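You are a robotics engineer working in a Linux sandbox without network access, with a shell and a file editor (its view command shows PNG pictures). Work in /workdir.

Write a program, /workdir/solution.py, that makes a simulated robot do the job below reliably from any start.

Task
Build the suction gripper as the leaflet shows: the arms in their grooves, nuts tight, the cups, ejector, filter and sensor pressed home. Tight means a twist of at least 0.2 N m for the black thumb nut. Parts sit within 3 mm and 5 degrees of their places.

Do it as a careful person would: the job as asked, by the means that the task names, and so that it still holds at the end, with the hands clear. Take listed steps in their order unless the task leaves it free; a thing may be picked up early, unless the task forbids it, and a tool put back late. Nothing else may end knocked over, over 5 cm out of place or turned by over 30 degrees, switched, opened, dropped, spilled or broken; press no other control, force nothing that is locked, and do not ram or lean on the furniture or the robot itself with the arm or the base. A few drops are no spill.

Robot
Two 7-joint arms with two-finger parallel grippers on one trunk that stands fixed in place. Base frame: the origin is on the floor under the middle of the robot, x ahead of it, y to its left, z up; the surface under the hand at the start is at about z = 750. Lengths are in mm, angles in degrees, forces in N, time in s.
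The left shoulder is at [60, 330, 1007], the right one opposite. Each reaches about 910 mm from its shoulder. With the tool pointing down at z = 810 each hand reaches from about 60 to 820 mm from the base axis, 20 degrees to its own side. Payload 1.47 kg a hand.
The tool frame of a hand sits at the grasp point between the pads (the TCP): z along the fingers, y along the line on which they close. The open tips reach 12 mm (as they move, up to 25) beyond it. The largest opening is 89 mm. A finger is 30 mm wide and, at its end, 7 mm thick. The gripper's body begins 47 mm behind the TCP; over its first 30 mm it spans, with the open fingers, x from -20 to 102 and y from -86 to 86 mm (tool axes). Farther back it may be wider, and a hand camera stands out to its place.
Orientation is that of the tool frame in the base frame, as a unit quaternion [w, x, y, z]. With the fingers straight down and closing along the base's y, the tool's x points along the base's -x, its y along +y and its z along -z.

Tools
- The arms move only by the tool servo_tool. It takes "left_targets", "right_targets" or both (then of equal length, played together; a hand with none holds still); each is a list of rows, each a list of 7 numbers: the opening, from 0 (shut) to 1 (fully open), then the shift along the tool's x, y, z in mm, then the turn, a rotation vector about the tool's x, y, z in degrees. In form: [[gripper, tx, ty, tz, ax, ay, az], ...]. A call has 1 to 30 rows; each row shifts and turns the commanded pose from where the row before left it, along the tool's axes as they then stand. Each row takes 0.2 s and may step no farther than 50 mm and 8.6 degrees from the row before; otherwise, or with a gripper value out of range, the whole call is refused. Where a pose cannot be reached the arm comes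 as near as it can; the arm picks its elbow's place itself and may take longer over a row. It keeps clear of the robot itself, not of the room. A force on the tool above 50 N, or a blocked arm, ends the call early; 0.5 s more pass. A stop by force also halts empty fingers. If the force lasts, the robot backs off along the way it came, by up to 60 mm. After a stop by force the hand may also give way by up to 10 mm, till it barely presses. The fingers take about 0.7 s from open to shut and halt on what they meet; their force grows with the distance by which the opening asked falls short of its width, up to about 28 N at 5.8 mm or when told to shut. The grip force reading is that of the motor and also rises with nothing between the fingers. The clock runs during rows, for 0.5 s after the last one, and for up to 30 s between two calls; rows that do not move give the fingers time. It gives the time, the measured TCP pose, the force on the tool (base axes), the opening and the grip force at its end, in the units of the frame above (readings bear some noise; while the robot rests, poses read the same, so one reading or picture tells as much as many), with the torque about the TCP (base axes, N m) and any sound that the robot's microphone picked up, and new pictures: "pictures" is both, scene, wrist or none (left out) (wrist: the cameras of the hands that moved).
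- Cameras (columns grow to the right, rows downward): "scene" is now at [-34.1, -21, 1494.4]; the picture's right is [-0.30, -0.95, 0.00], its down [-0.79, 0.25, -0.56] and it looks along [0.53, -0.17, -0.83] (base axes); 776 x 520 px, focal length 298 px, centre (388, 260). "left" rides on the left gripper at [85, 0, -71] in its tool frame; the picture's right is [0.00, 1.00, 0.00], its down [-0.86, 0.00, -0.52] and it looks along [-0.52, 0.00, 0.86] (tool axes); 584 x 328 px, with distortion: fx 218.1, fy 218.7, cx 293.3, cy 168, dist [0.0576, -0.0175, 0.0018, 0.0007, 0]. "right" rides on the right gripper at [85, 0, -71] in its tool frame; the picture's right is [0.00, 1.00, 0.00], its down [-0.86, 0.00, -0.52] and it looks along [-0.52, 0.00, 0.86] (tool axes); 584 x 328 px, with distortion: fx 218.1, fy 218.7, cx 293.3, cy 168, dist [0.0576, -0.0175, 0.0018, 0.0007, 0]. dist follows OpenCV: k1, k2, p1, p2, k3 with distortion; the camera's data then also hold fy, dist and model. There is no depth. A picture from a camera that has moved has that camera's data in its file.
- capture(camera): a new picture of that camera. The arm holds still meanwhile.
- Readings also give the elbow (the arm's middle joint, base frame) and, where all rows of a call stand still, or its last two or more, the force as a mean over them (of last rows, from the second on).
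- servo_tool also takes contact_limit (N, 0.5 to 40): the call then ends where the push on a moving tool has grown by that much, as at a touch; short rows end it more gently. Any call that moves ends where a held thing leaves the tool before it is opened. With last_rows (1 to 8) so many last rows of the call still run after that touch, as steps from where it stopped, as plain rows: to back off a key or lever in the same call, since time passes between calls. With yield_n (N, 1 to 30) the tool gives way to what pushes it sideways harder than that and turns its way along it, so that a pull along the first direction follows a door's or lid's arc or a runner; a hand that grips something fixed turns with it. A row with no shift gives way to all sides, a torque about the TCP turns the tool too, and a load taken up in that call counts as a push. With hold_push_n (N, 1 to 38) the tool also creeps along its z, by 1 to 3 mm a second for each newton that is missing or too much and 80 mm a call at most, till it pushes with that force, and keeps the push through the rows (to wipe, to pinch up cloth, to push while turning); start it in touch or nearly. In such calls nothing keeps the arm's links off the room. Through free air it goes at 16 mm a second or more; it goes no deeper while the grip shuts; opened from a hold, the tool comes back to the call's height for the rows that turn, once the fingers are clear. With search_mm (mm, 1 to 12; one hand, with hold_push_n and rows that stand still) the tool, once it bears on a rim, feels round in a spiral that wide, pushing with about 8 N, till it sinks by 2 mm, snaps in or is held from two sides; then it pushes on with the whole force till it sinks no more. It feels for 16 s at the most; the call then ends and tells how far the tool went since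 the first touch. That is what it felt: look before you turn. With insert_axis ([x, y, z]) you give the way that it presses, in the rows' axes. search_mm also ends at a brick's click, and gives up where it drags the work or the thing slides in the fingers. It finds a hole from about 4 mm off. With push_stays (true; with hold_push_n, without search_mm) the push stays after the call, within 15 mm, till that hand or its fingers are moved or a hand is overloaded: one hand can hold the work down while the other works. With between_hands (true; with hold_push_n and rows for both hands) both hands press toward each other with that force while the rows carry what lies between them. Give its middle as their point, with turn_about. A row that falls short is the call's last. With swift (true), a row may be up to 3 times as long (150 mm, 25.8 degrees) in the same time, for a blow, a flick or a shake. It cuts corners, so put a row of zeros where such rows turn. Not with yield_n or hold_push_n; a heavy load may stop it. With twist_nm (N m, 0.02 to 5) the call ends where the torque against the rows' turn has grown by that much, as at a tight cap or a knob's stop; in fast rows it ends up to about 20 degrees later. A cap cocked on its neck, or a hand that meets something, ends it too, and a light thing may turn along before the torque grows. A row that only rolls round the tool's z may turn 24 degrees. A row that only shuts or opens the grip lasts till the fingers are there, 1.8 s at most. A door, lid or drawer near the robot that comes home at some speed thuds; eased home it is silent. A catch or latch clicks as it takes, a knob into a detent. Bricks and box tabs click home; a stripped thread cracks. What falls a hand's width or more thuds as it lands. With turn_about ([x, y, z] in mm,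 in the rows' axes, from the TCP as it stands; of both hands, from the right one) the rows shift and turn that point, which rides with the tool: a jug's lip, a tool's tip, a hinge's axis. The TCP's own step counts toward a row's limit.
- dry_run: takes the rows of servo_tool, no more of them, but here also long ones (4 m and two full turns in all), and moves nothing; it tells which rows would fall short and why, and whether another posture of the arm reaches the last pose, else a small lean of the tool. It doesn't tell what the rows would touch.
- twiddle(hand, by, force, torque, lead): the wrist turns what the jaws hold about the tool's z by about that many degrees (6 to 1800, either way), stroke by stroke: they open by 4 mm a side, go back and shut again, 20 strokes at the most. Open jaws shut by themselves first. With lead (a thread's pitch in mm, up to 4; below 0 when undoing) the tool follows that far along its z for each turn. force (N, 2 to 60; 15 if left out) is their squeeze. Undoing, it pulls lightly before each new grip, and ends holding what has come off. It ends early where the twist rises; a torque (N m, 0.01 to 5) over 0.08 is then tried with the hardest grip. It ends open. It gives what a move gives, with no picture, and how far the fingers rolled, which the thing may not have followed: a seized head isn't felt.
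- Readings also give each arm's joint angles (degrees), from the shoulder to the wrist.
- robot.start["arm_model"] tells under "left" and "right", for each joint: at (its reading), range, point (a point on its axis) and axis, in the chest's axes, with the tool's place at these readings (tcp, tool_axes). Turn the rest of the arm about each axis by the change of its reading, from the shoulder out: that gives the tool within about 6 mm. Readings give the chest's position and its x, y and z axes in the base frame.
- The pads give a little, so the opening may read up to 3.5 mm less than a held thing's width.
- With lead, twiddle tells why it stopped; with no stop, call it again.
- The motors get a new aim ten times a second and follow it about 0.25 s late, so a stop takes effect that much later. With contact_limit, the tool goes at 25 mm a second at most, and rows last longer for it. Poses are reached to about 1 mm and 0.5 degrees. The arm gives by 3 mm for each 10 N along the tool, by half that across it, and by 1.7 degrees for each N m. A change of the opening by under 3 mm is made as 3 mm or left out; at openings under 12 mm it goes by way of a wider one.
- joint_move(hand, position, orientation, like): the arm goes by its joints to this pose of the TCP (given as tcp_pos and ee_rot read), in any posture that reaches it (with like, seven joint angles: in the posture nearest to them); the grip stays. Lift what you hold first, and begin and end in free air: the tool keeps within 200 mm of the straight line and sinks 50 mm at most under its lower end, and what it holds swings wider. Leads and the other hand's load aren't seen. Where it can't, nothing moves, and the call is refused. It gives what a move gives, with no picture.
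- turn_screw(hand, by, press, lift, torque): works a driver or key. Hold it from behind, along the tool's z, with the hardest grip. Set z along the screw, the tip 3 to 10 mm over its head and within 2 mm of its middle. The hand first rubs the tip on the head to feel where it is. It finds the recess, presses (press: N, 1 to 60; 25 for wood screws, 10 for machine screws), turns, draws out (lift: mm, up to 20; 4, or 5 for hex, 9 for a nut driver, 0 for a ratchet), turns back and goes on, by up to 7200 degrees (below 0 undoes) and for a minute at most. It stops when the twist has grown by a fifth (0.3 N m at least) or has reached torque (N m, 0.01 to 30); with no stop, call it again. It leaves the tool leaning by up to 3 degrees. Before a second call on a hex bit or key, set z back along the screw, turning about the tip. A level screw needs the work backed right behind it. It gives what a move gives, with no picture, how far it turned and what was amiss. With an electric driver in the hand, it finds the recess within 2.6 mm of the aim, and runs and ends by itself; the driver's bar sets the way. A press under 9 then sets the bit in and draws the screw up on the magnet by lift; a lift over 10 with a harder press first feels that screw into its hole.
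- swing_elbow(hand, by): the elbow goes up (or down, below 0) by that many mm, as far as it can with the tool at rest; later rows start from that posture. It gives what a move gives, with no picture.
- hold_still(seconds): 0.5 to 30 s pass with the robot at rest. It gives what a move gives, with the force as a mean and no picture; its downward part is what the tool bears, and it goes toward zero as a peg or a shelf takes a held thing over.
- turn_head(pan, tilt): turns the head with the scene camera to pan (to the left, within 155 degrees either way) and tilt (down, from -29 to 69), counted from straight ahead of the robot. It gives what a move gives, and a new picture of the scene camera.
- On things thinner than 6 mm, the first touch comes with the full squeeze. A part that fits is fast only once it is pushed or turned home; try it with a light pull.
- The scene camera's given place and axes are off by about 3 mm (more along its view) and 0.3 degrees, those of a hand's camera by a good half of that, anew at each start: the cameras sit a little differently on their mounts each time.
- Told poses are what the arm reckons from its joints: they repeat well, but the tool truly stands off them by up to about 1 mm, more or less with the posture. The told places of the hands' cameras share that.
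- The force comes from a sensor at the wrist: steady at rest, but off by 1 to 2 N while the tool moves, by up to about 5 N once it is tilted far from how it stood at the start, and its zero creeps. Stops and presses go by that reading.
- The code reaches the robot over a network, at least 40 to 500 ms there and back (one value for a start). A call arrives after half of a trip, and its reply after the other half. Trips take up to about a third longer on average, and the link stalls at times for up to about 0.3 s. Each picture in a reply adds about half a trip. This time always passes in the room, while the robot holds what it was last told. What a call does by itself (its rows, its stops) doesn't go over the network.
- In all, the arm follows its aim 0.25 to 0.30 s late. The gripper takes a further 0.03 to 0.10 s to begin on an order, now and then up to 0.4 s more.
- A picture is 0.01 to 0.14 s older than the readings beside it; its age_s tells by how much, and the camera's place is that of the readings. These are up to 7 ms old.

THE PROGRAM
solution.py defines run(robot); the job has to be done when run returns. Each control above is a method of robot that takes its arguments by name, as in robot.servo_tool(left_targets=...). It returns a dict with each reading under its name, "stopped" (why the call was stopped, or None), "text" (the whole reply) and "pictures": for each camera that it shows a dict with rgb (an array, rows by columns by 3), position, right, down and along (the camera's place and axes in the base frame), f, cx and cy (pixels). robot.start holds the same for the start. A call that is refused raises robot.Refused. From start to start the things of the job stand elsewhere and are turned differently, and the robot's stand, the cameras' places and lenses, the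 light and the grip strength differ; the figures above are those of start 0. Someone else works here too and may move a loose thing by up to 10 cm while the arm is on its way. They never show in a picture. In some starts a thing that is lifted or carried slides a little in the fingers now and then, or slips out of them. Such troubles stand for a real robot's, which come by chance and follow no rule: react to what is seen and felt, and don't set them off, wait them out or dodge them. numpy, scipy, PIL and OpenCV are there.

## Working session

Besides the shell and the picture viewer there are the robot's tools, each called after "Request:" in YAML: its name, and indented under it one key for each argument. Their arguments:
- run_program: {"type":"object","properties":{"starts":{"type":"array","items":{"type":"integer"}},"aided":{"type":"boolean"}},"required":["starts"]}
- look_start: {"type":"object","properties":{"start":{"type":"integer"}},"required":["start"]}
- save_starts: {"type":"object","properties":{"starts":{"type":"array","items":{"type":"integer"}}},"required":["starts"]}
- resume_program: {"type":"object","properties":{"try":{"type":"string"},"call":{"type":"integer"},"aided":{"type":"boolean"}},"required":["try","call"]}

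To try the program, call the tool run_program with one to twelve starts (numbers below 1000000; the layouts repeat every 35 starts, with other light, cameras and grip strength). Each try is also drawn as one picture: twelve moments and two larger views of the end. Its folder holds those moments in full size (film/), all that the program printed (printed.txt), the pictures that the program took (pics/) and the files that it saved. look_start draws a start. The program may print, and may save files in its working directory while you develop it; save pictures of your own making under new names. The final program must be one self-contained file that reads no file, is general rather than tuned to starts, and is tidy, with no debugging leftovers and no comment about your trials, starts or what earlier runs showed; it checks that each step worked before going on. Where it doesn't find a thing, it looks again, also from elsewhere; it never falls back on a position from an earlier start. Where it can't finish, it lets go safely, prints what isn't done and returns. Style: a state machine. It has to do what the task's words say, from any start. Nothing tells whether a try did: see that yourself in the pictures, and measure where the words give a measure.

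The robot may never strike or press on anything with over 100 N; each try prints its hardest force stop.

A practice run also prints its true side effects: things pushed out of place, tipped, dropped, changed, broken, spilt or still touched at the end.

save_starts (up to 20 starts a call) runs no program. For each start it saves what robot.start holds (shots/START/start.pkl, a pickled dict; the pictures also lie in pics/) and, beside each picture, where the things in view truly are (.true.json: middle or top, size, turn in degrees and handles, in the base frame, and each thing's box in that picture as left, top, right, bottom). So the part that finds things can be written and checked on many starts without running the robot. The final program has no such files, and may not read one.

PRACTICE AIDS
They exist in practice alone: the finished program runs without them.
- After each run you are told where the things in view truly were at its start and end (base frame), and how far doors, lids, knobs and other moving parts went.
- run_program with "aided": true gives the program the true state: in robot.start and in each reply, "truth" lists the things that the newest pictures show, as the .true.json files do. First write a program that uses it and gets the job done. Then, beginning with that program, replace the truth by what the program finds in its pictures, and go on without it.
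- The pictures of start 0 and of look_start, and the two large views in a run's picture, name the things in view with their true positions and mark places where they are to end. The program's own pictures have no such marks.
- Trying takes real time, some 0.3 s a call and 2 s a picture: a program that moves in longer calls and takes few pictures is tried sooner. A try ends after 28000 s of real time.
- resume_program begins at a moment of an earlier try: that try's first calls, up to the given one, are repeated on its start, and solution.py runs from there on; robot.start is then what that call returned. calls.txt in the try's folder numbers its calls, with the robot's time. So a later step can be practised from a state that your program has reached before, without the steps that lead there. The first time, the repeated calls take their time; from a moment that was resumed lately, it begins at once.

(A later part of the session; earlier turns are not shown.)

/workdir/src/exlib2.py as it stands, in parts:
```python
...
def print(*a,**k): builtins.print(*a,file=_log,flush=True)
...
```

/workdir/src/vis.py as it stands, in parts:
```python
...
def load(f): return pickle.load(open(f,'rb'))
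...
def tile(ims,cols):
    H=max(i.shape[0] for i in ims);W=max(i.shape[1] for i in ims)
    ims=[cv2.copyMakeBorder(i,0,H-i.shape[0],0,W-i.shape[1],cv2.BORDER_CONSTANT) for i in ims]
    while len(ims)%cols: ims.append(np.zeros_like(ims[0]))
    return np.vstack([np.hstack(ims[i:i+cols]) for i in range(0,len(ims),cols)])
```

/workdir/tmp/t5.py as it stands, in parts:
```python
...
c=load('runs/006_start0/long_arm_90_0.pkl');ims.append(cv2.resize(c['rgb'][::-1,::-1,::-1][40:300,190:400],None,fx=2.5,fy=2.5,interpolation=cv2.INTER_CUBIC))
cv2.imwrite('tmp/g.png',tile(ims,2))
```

Request:
run_program:
  starts: [350,361,363,366,373,382]
  aided: true

```text
start 350: the program ran to its end; ended at 66 s after 50 calls; force stops 0; side effects: none; picture: runs/011_start350/film.png
truly, at the start (base frame, mm): long silver arm middle [655.0, 150.0, 788.0], turned -90.0 degrees; short black arm middle [766.0, 86.0, 780.0], turned 106.0 degrees; long silver arm middle [707.0, -22.0, 768.0], turned 93.0 degrees; black thumb nut middle [298.0, 57.0, 759.0], turned 112.0 degrees; blue bellows cup middle [742.0, -78.0, 774.0], turned -160.0 degrees; blue bellows cup middle [752.0, -263.0, 774.0], turned 45.0 degrees; black thumb nut middle [480.0, 168.0, 767.0], turned -130.0 degrees; orange flat cup middle [572.0, -503.0, 770.0], turned -60.0 degrees; orange flat cup middle [655.0, -432.0, 770.0], turned -90.0 degrees; black thumb nut middle [432.0, -156.0, 759.0], turned -110.0 degrees; blue bellows cup middle [654.0, -508.0, 774.0], turned -69.0 degrees; blue bellows cup middle [790.0, -476.0, 766.0], turned -146.0 degrees; red ejector middle [589.0, -384.0, 767.0], turned -77.0 degrees; white filter middle [479.0, -318.0, 769.0], turned 124.0 degrees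; green vacuum sensor middle [508.0, -411.0, 770.0], turned 55.0 degrees; gripper body middle [640.0, -170.0, 805.0], turned -90.0 degrees
truly, at the end (base frame, mm): long silver arm middle [655.0, 150.0, 788.0], turned -90.0 degrees; short black arm middle [766.0, 86.0, 780.0], turned 106.0 degrees; long silver arm middle [707.0, -22.0, 768.0], turned 93.0 degrees; black thumb nut middle [298.0, 57.0, 759.0], turned 112.0 degrees; blue bellows cup middle [742.0, -78.0, 774.0], turned -160.0 degrees; blue bellows cup middle [752.0, -263.0, 774.0], turned 45.0 degrees; black thumb nut middle [480.0, 168.0, 767.0], turned -130.0 degrees; orange flat cup middle [572.0, -503.0, 770.0], turned -60.0 degrees; orange flat cup middle [655.0, -432.0, 770.0], turned -90.0 degrees; black thumb nut middle [432.0, -156.0, 759.0], turned -110.0 degrees; blue bellows cup middle [654.0, -508.0, 774.0], turned -69.0 degrees; blue bellows cup middle [790.0, -476.0, 766.0], turned -146.0 degrees; red ejector middle [589.0, -384.0, 767.0], turned -77.0 degrees; white filter middle [479.0, -318.0, 769.0], turned 124.0 degrees; green vacuum sensor middle [508.0, -411.0, 770.0], turned 55.0 degrees; gripper body middle [640.0, -170.0, 805.0], turned -90.0 degrees

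start 361: the program ran to its end; ended at 61 s after 50 calls; force stops 0; side effects: none; picture: runs/011_start361/film.png
truly, at the start (base frame, mm): long silver arm middle [635.0, 273.0, 773.0], turned -87.0 degrees; short black arm middle [620.0, 136.0, 788.0], turned -80.0 degrees; long silver arm middle [767.0, 3.0, 780.0], turned 11.0 degrees; black thumb nut middle [433.0, 32.0, 763.0], turned 5.0 degrees; blue bellows cup middle [781.0, -145.0, 766.0], turned -19.0 degrees; blue bellows cup middle [540.0, -208.0, 774.0], turned -63.0 degrees; black thumb nut middle [428.0, -148.0, 759.0], turned -140.0 degrees; orange flat cup middle [689.0, -377.0, 770.0], turned 21.0 degrees; orange flat cup middle [779.0, -465.0, 762.0], turned -138.0 degrees; black thumb nut middle [428.0, -60.0, 759.0], turned 96.0 degrees; blue bellows cup middle [605.0, -365.0, 774.0], turned -88.0 degrees; blue bellows cup middle [604.0, -463.0, 774.0], turned -5.0 degrees; red ejector middle [759.0, -220.0, 767.0], turned -83.0 degrees; white filter middle [484.0, -417.0, 769.0], turned 47.0 degrees; green vacuum sensor middle [477.0, -344.0, 770.0], turned 38.0 degrees; white antistatic t-shirt middle [598.0, -621.0, 793.0], its own corners (two of the hem, then the upper outer ends) [[473.0, -627.0, 759.0], [618.0, -604.0, 752.0], [501.0, -726.0, 753.0], [516.0, -558.0, 751.0]], the middle of its top edge [725.0, -649.0, 763.0], 13% lying open
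truly, at the end (base frame, mm): long silver arm middle [635.0, 273.0, 773.0], turned -87.0 degrees; short black arm middle [620.0, 136.0, 788.0], turned -80.0 degrees; long silver arm middle [767.0, 3.0, 780.0], turned 11.0 degrees; black thumb nut middle [433.0, 32.0, 763.0], turned 5.0 degrees; blue bellows cup middle [781.0, -145.0, 766.0], turned -19.0 degrees; blue bellows cup middle [540.0, -208.0, 774.0], turned -63.0 degrees; black thumb nut middle [428.0, -148.0, 759.0], turned -140.0 degrees; orange flat cup middle [689.0, -377.0, 770.0], turned 21.0 degrees; orange flat cup middle [779.0, -465.0, 762.0], turned -138.0 degrees; black thumb nut middle [428.0, -60.0, 759.0], turned 96.0 degrees; blue bellows cup middle [605.0, -365.0, 774.0], turned -88.0 degrees; blue bellows cup middle [604.0, -463.0, 774.0], turned -5.0 degrees; red ejector middle [759.0, -220.0, 767.0], turned -83.0 degrees; white filter middle [484.0, -417.0, 769.0], turned 47.0 degrees; green vacuum sensor middle [477.0, -344.0, 770.0], turned 38.0 degrees; gripper leaflet middle [915.0, -137.0, 883.0], turned -90.0 degrees

start 363: the program ran to its end; ended at 88 s after 50 calls; force stops 0; side effects: none; picture: runs/011_start363/film.png
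truly, at the start (base frame, mm): long silver arm middle [655.0, 250.0, 788.0], turned -90.0 degrees; short black arm middle [662.0, 150.0, 779.0], turned 87.0 degrees; long silver arm middle [655.0, 126.0, 788.0], turned -90.0 degrees; black thumb nut middle [531.0, 75.0, 767.0], turned 162.0 degrees; blue bellows cup middle [745.0, -27.0, 774.0], turned -173.0 degrees; blue bellows cup middle [705.0, -253.0, 774.0], turned -142.0 degrees; black thumb nut middle [386.0, 191.0, 759.0], turned -106.0 degrees; orange flat cup middle [782.0, -382.0, 762.0], turned 95.0 degrees; orange flat cup middle [602.0, -412.0, 770.0], turned -139.0 degrees; black thumb nut middle [473.0, 123.0, 767.0], turned 9.0 degrees; blue bellows cup middle [708.0, -340.0, 774.0], turned 82.0 degrees; blue bellows cup middle [764.0, -318.0, 774.0], turned -164.0 degrees; red ejector middle [598.0, -297.0, 767.0], turned -42.0 degrees; white filter middle [474.0, -146.0, 769.0], turned -32.0 degrees; green vacuum sensor middle [534.0, -289.0, 770.0], turned 108.0 degrees; white antistatic t-shirt middle [598.0, -571.0, 793.0], its own corners (two of the hem, then the upper outer ends) [[473.0, -577.0, 759.0], [618.0, -554.0, 752.0], [501.0, -676.0, 753.0], [516.0, -508.0, 751.0]], the middle of its top edge [725.0, -599.0, 763.0], 13% lying open
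truly, at the end (base frame, mm): long silver arm middle [655.0, 250.0, 788.0], turned -90.0 degrees; short black arm middle [662.0, 150.0, 779.0], turned 87.0 degrees; long silver arm middle [655.0, 126.0, 788.0], turned -90.0 degrees; black thumb nut middle [531.0, 75.0, 767.0], turned 162.0 degrees; blue bellows cup middle [745.0, -27.0, 774.0], turned -173.0 degrees; blue bellows cup middle [705.0, -253.0, 774.0], turned -142.0 degrees; black thumb nut middle [386.0, 191.0, 759.0], turned -106.0 degrees; orange flat cup middle [782.0, -382.0, 762.0], turned 95.0 degrees; orange flat cup middle [602.0, -412.0, 770.0], turned -139.0 degrees; black thumb nut middle [473.0, 123.0, 767.0], turned 9.0 degrees; blue bellows cup middle [708.0, -340.0, 774.0], turned 82.0 degrees; blue bellows cup middle [764.0, -318.0, 774.0], turned -164.0 degrees; red ejector middle [598.0, -297.0, 767.0], turned -42.0 degrees; white filter middle [474.0, -146.0, 769.0], turned -32.0 degrees; green vacuum sensor middle [534.0, -289.0, 770.0], turned 108.0 degrees; gripper body middle [640.0, -70.0, 805.0], turned -90.0 degrees

start 366: the program ran to its end; ended at 68 s after 46 calls; force stops 0; side effects: none; picture: runs/011_start366/film.png
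truly, at the start (base frame, mm): long silver arm middle [655.0, 200.0, 788.0], turned -90.0 degrees; short black arm middle [655.0, 138.0, 788.0], turned -90.0 degrees; long silver arm middle [785.0, -31.0, 772.0], turned -1.0 degrees; black thumb nut middle [480.0, 208.0, 767.0], turned -131.0 degrees; blue bellows cup middle [637.0, -298.0, 774.0], turned -45.0 degrees; blue bellows cup middle [540.0, -13.0, 774.0], turned 23.0 degrees; black thumb nut middle [536.0, 152.0, 767.0], turned -60.0 degrees; orange flat cup middle [557.0, -408.0, 770.0], turned -100.0 degrees; orange flat cup middle [786.0, -404.0, 762.0], turned 154.0 degrees; black thumb nut middle [434.0, 64.0, 763.0], turned 95.0 degrees; blue bellows cup middle [682.0, -546.0, 766.0], turned 91.0 degrees; blue bellows cup middle [625.0, -481.0, 774.0], turned 34.0 degrees; red ejector middle [801.0, -316.0, 759.0], turned 104.0 degrees; white filter middle [342.0, -369.0, 761.0], turned -19.0 degrees; green vacuum sensor middle [411.0, -225.0, 762.0], turned 30.0 degrees; gripper body middle [640.0, -120.0, 805.0], turned -90.0 degrees
truly, at the end (base frame, mm): long silver arm middle [655.0, 200.0, 788.0], turned -90.0 degrees; short black arm middle [655.0, 138.0, 788.0], turned -90.0 degrees; long silver arm middle [785.0, -31.0, 772.0], turned -1.0 degrees; black thumb nut middle [480.0, 208.0, 767.0], turned -131.0 degrees; blue bellows cup middle [637.0, -298.0, 774.0], turned -45.0 degrees; blue bellows cup middle [540.0, -13.0, 774.0], turned 23.0 degrees; black thumb nut middle [536.0, 152.0, 767.0], turned -60.0 degrees; orange flat cup middle [557.0, -408.0, 770.0], turned -100.0 degrees; orange flat cup middle [786.0, -404.0, 762.0], turned 154.0 degrees; black thumb nut middle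 [434.0, 64.0, 763.0], turned 95.0 degrees; blue bellows cup middle [682.0, -546.0, 766.0], turned 91.0 degrees; blue bellows cup middle [625.0, -481.0, 774.0], turned 34.0 degrees; red ejector middle [801.0, -316.0, 759.0], turned 104.0 degrees; white filter middle [342.0, -369.0, 761.0], turned -19.0 degrees; green vacuum sensor middle [411.0, -225.0, 762.0], turned 30.0 degrees; gripper body middle [640.0, -120.0, 805.0], turned -90.0 degrees

start 373: the program ran to its end; ended at 82 s after 50 calls; force stops 0; side effects: none; picture: runs/011_start373/film.png
truly, at the start (base frame, mm): long silver arm middle [639.0, 289.0, 780.0], turned -75.0 degrees; short black arm middle [652.0, 205.0, 786.0], turned 111.0 degrees; long silver arm middle [655.0, 126.0, 788.0], turned -90.0 degrees; black thumb nut middle [418.0, 65.0, 759.0], turned 110.0 degrees; blue bellows cup middle [594.0, -294.0, 774.0], turned -104.0 degrees; blue bellows cup middle [792.0, -116.0, 763.0], turned 86.0 degrees; black thumb nut middle [552.0, 179.0, 767.0], turned -163.0 degrees; orange flat cup middle [685.0, -325.0, 770.0], turned -32.0 degrees; orange flat cup middle [790.0, -347.0, 762.0], turned -159.0 degrees; black thumb nut middle [467.0, 172.0, 767.0], turned -105.0 degrees; blue bellows cup middle [826.0, -415.0, 766.0], turned -143.0 degrees; blue bellows cup middle [604.0, -374.0, 774.0], turned 128.0 degrees; red ejector middle [552.0, -33.0, 767.0], turned 120.0 degrees; white filter middle [470.0, -155.0, 769.0], turned 81.0 degrees; green vacuum sensor middle [425.0, -247.0, 762.0], turned -178.0 degrees; gripper body middle [640.0, -70.0, 805.0], turned -90.0 degrees
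truly, at the end (base frame, mm): long silver arm middle [639.0, 289.0, 780.0], turned -75.0 degrees; short black arm middle [652.0, 205.0, 786.0], turned 111.0 degrees; long silver arm middle [655.0, 126.0, 788.0], turned -90.0 degrees; black thumb nut middle [418.0, 65.0, 759.0], turned 110.0 degrees; blue bellows cup middle [594.0, -294.0, 774.0], turned -104.0 degrees; blue bellows cup middle [792.0, -116.0, 763.0], turned 86.0 degrees; black thumb nut middle [552.0, 179.0, 767.0], turned -163.0 degrees; orange flat cup middle [685.0, -325.0, 770.0], turned -32.0 degrees; orange flat cup middle [790.0, -347.0, 762.0], turned -159.0 degrees; black thumb nut middle [467.0, 172.0, 767.0], turned -105.0 degrees; blue bellows cup middle [826.0, -415.0, 766.0], turned -143.0 degrees; blue bellows cup middle [604.0, -374.0, 774.0], turned 128.0 degrees; red ejector middle [552.0, -33.0, 767.0], turned 120.0 degrees; white filter middle [470.0, -155.0, 769.0], turned 81.0 degrees; green vacuum sensor middle [425.0, -247.0, 762.0], turned -178.0 degrees; gripper body middle [640.0, -70.0, 805.0], turned -90.0 degrees

start 382: the program ran to its end; ended at 91 s after 50 calls; force stops 0; side effects: none; picture: runs/011_start382/film.png
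truly, at the start (base frame, mm): long silver arm middle [671.0, 238.0, 780.0], turned -80.0 degrees; short black arm middle [674.0, 88.0, 768.0], turned 95.0 degrees; long silver arm middle [729.0, 48.0, 780.0], turned -84.0 degrees; black thumb nut middle [495.0, -6.0, 767.0], turned -166.0 degrees; blue bellows cup middle [798.0, -351.0, 766.0], turned -32.0 degrees; blue bellows cup middle [783.0, -145.0, 766.0], turned -178.0 degrees; black thumb nut middle [457.0, 128.0, 767.0], turned 134.0 degrees; orange flat cup middle [650.0, -399.0, 770.0], turned 155.0 degrees; orange flat cup middle [771.0, -507.0, 762.0], turned -91.0 degrees; black thumb nut middle [491.0, -58.0, 767.0], turned 39.0 degrees; blue bellows cup middle [576.0, -475.0, 774.0], turned -96.0 degrees; blue bellows cup middle [648.0, -474.0, 774.0], turned -58.0 degrees; red ejector middle [726.0, -169.0, 767.0], turned 178.0 degrees; white filter middle [416.0, -260.0, 761.0], turned 43.0 degrees; green vacuum sensor middle [458.0, -511.0, 767.0], turned -109.0 degrees; gripper body middle [640.0, -120.0, 805.0], turned -90.0 degrees
truly, at the end (base frame, mm): long silver arm middle [671.0, 238.0, 780.0], turned -80.0 degrees; short black arm middle [674.0, 88.0, 768.0], turned 95.0 degrees; long silver arm middle [729.0, 48.0, 780.0], turned -84.0 degrees; black thumb nut middle [495.0, -6.0, 767.0], turned -166.0 degrees; blue bellows cup middle [798.0, -351.0, 766.0], turned -32.0 degrees; blue bellows cup middle [783.0, -145.0, 766.0], turned -178.0 degrees; black thumb nut middle [457.0, 128.0, 767.0], turned 134.0 degrees; orange flat cup middle [650.0, -399.0, 770.0], turned 155.0 degrees; orange flat cup middle [771.0, -507.0, 762.0], turned -91.0 degrees; black thumb nut middle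 [491.0, -58.0, 767.0], turned 39.0 degrees; blue bellows cup middle [576.0, -475.0, 774.0], turned -96.0 degrees; blue bellows cup middle [648.0, -474.0, 774.0], turned -58.0 degrees; red ejector middle [726.0, -169.0, 767.0], turned 178.0 degrees; white filter middle [416.0, -260.0, 761.0], turned 43.0 degrees; green vacuum sensor middle [458.0, -511.0, 767.0], turned -109.0 degrees; gripper body middle [640.0, -120.0, 805.0], turned -90.0 degrees
```

```bash
cd /workdir; cat runs/011_start361/log.txt; grep -h "no shot\|refused\|stopped\|short" runs/011_*/log.txt | cut -c1-250; cat > tmp/shots.py <<'E'
import sys; sys.path.insert(0,'src')
from vis import *
S=load(sys.argv[1]);sel=sys.argv[2];sc=float(sys.argv[3]);cols=int(sys.argv[4])
ims=[]
for i,s in enumerate(S):
    if s['tag'].startswith(sel):
        im=cv2.resize(np.ascontiguousarray(s['picture']['rgb'][...,::-1]),None,fx=sc,fy=sc,interpolation=cv2.INTER_AREA);cv2.putText(im,str(i),(3,14),0,.5,(0,0,255),1);ims.append(im)
cv2.imwrite('tmp/g.png',tile(ims,cols))
E
python tmp/shots.py runs/011_start361/shots.pkl s 1 3; python - <<'E'
import pickle,glob
B=pickle.load(open('/workdir/tmp/bodies.pkl','rb'))
for f in sorted(glob.glob('/workdir/runs/011*/shots.pkl')):
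    s=int(f.split('start')[1].split('/')[0]);seen={}
    for x in pickle.load(open(f,'rb')):
        for t in x['truth']:
            if any(k in t['name'] for k in('leaf','board','kit','fold')): seen[t['name']]=([a-b for a,b in zip(t['centre'],[*B[s%35],758])],t['yaw'],t['size'],t['tilt'])
    print(s%35,{k:([int(a) for a in v[0]],)+v[1:] for k,v in seen.items()})
E
```

```text
right [ 300. -560. 1080.] [ 0.   0.6 -0.5] [ 1. -0. -1.  0. -0. -0.  0.] [-44. -28.  -0. 125.  -0.  83.  -4.] 3.5
left [482. 106. 988.] [ 0.1 -0.2 -0.3] [-1.  0.  1. -0.  0. -0. -0.] [ 34. -16.   0. 143. -65.  29.  85.] 5.2
left [341.  28. 938.] [-0.3 -0.5  0.3] [-3. -0.  2.  0.  0. -1. -0.] [ 67. -11.   0. 143. -56.  58. 118.] 1.4
left [533. 234. 935.] [0.2 0.8 0.2] [ 1.  0. -1. -0.  0.  0. -0.] [ 11. -10.   0. 145. -48.  17.  87.] 2.1
left [701. 163. 956.] [ 0.7 -0.1 -0.6] [-1.  0.  1. -0. -0.  0.  0.] [14. 24. -0. 93.  5. 43. 14.] 2.2
left [672. -61. 964.] [0.3 1.  0.2] [-1. -0.  1.  0. -1. -0.  0.] [33. 39. -0. 68. -3. 54. 21.] 2.2
left [635. 273. 958.] [ 0.  -1.1 -0.3] [ 0.  0. -0. -0.  0.  0. -0.] [ 6. 21. -0. 91.  0. 68.  6.] 2.2
left [433.  32. 948.] [-0.8 -0.1  0.4] [-1. -0.  2.  0. -0. -0.  0.] [ 39.   3.  -0. 117.  -0.  60. -21.] 1.6
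left [758.   8. 987.] [0.4 0.3 0.3] [-1.  0.  1. -1. -0.  1.  0.] [24. 41. -0. 67.  4. 42. -8.] 1.8
left [ 300.  560. 1080.] [-0.1  0.  -0.1] [ 1. -0. -1.  0. -0. -0.  0.] [-44. -28.   0. 125.  -0.  83.  -4.] 2.2
right [ 487. -228.  988.] [0.4 0.3 0.2] [-2.  0.  2. -0.  0. -0.  0.] [ 24. -22.  -0. 148. -61.  39. 101.] 2.8
right [ 392. -308.  953.] [ 0.2  0.4 -0.5] [ 1. -0. -1.  0. -0. -0.  0.] [ -10.  -22.   -0.  142.   24.   69. -143.] 5.6
right [ 529. -492.  931.] [-0.1 -0.5  0.2] [ 5. -0. -5.  0. -1. -0.  1.] [-23.  -6.  -0. 140.  65.  25. -76.] 2.2
right [ 701. -403.  956.] [0.  0.2 0.1] [ 0. -0. -0.  0.  1. -0. -1.] [ -9.  23.   0.  94.  15.  48. -14.] 2.1
right [ 671. -170.  964.] [-0.   0.1  0.1] [ 0.  0. -1. -0.  0.  0. -0.] [16. 19.  0. 98. -7. 45. 20.] 1.5
right [ 749. -220.  974.] [-0.1 -0.4 -1.1] [ 2.  0. -3.  0.  2. -0. -1.] [10. 25.  0. 94. -9. 32. 17.] 1.2
right [ 689. -377.  955.] [ 0.  -0.2  0.4] [ 0. -0. -1.  0.  1. -0. -0.] [-4. 33.  0. 73.  0. 74. 56.] 1.6
right [ 477. -344.  955.] [-0.6  0.1  0.3] [ 1. -0. -1.  0. -0. -0.  0.] [ -2.  -9.  -0. 129.   0.  60.  58.] 2.1
right [ 774. -145.  950.] [0.4 0.3 0. ] [-1.  0.  2. -0. -1.  0.  1.] [16. 42.  0. 66. -7. 53. 19.] 2.0
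done 61.0
0 {'folded white t-shirt': ([5, 547, 1], -91.0, [286.0, 372.0, 20.0], 0), 'gripper kitting board': ([-30, 0, 2], -90.0, [740.0, 320.0, 20.0], 0), 'gripper leaflet': ([279, -5, 125], -92.0, [420.0, 193.0, 265.0], 0)}
11 {'gripper kitting board': ([-30, 0, 2], -90.0, [740.0, 320.0, 20.0], 0), 'folded white t-shirt': ([-13, 554, 21], -89.0, [286.0, 372.0, 20.0], 0), 'gripper leaflet': ([275, -17, 125], -90.0, [420.0, 193.0, 265.0], 0)}
13 {'folded white t-shirt': ([-13, 554, 21], -89.0, [286.0, 372.0, 20.0], 0), 'gripper kitting board': ([-30, 0, 2], -90.0, [740.0, 320.0, 20.0], 0), 'gripper leaflet': ([276, -18, 125], -90.0, [420.0, 193.0, 265.0], 0)}
16 {'gripper kitting board': ([-30, 0, 2], -90.0, [740.0, 320.0, 20.0], 0), 'folded white t-shirt': ([5, 547, 1], -91.0, [286.0, 372.0, 20.0], 0), 'gripper leaflet': ([293, -16, 125], -90.0, [420.0, 193.0, 265.0], 0)}
23 {'folded white t-shirt': ([-13, 554, 21], -89.0, [286.0, 372.0, 20.0], 0), 'gripper kitting board': ([-30, 0, 2], -90.0, [740.0, 320.0, 20.0], 0), 'gripper leaflet': ([274, 4, 125], -91.0, [420.0, 193.0, 265.0], 0)}
32 {'gripper kitting board': ([-30, 0, 2], -90.0, [740.0, 320.0, 20.0], 0), 'folded white t-shirt': ([-13, 554, 21], -89.0, [286.0, 372.0, 20.0], 0)}
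```

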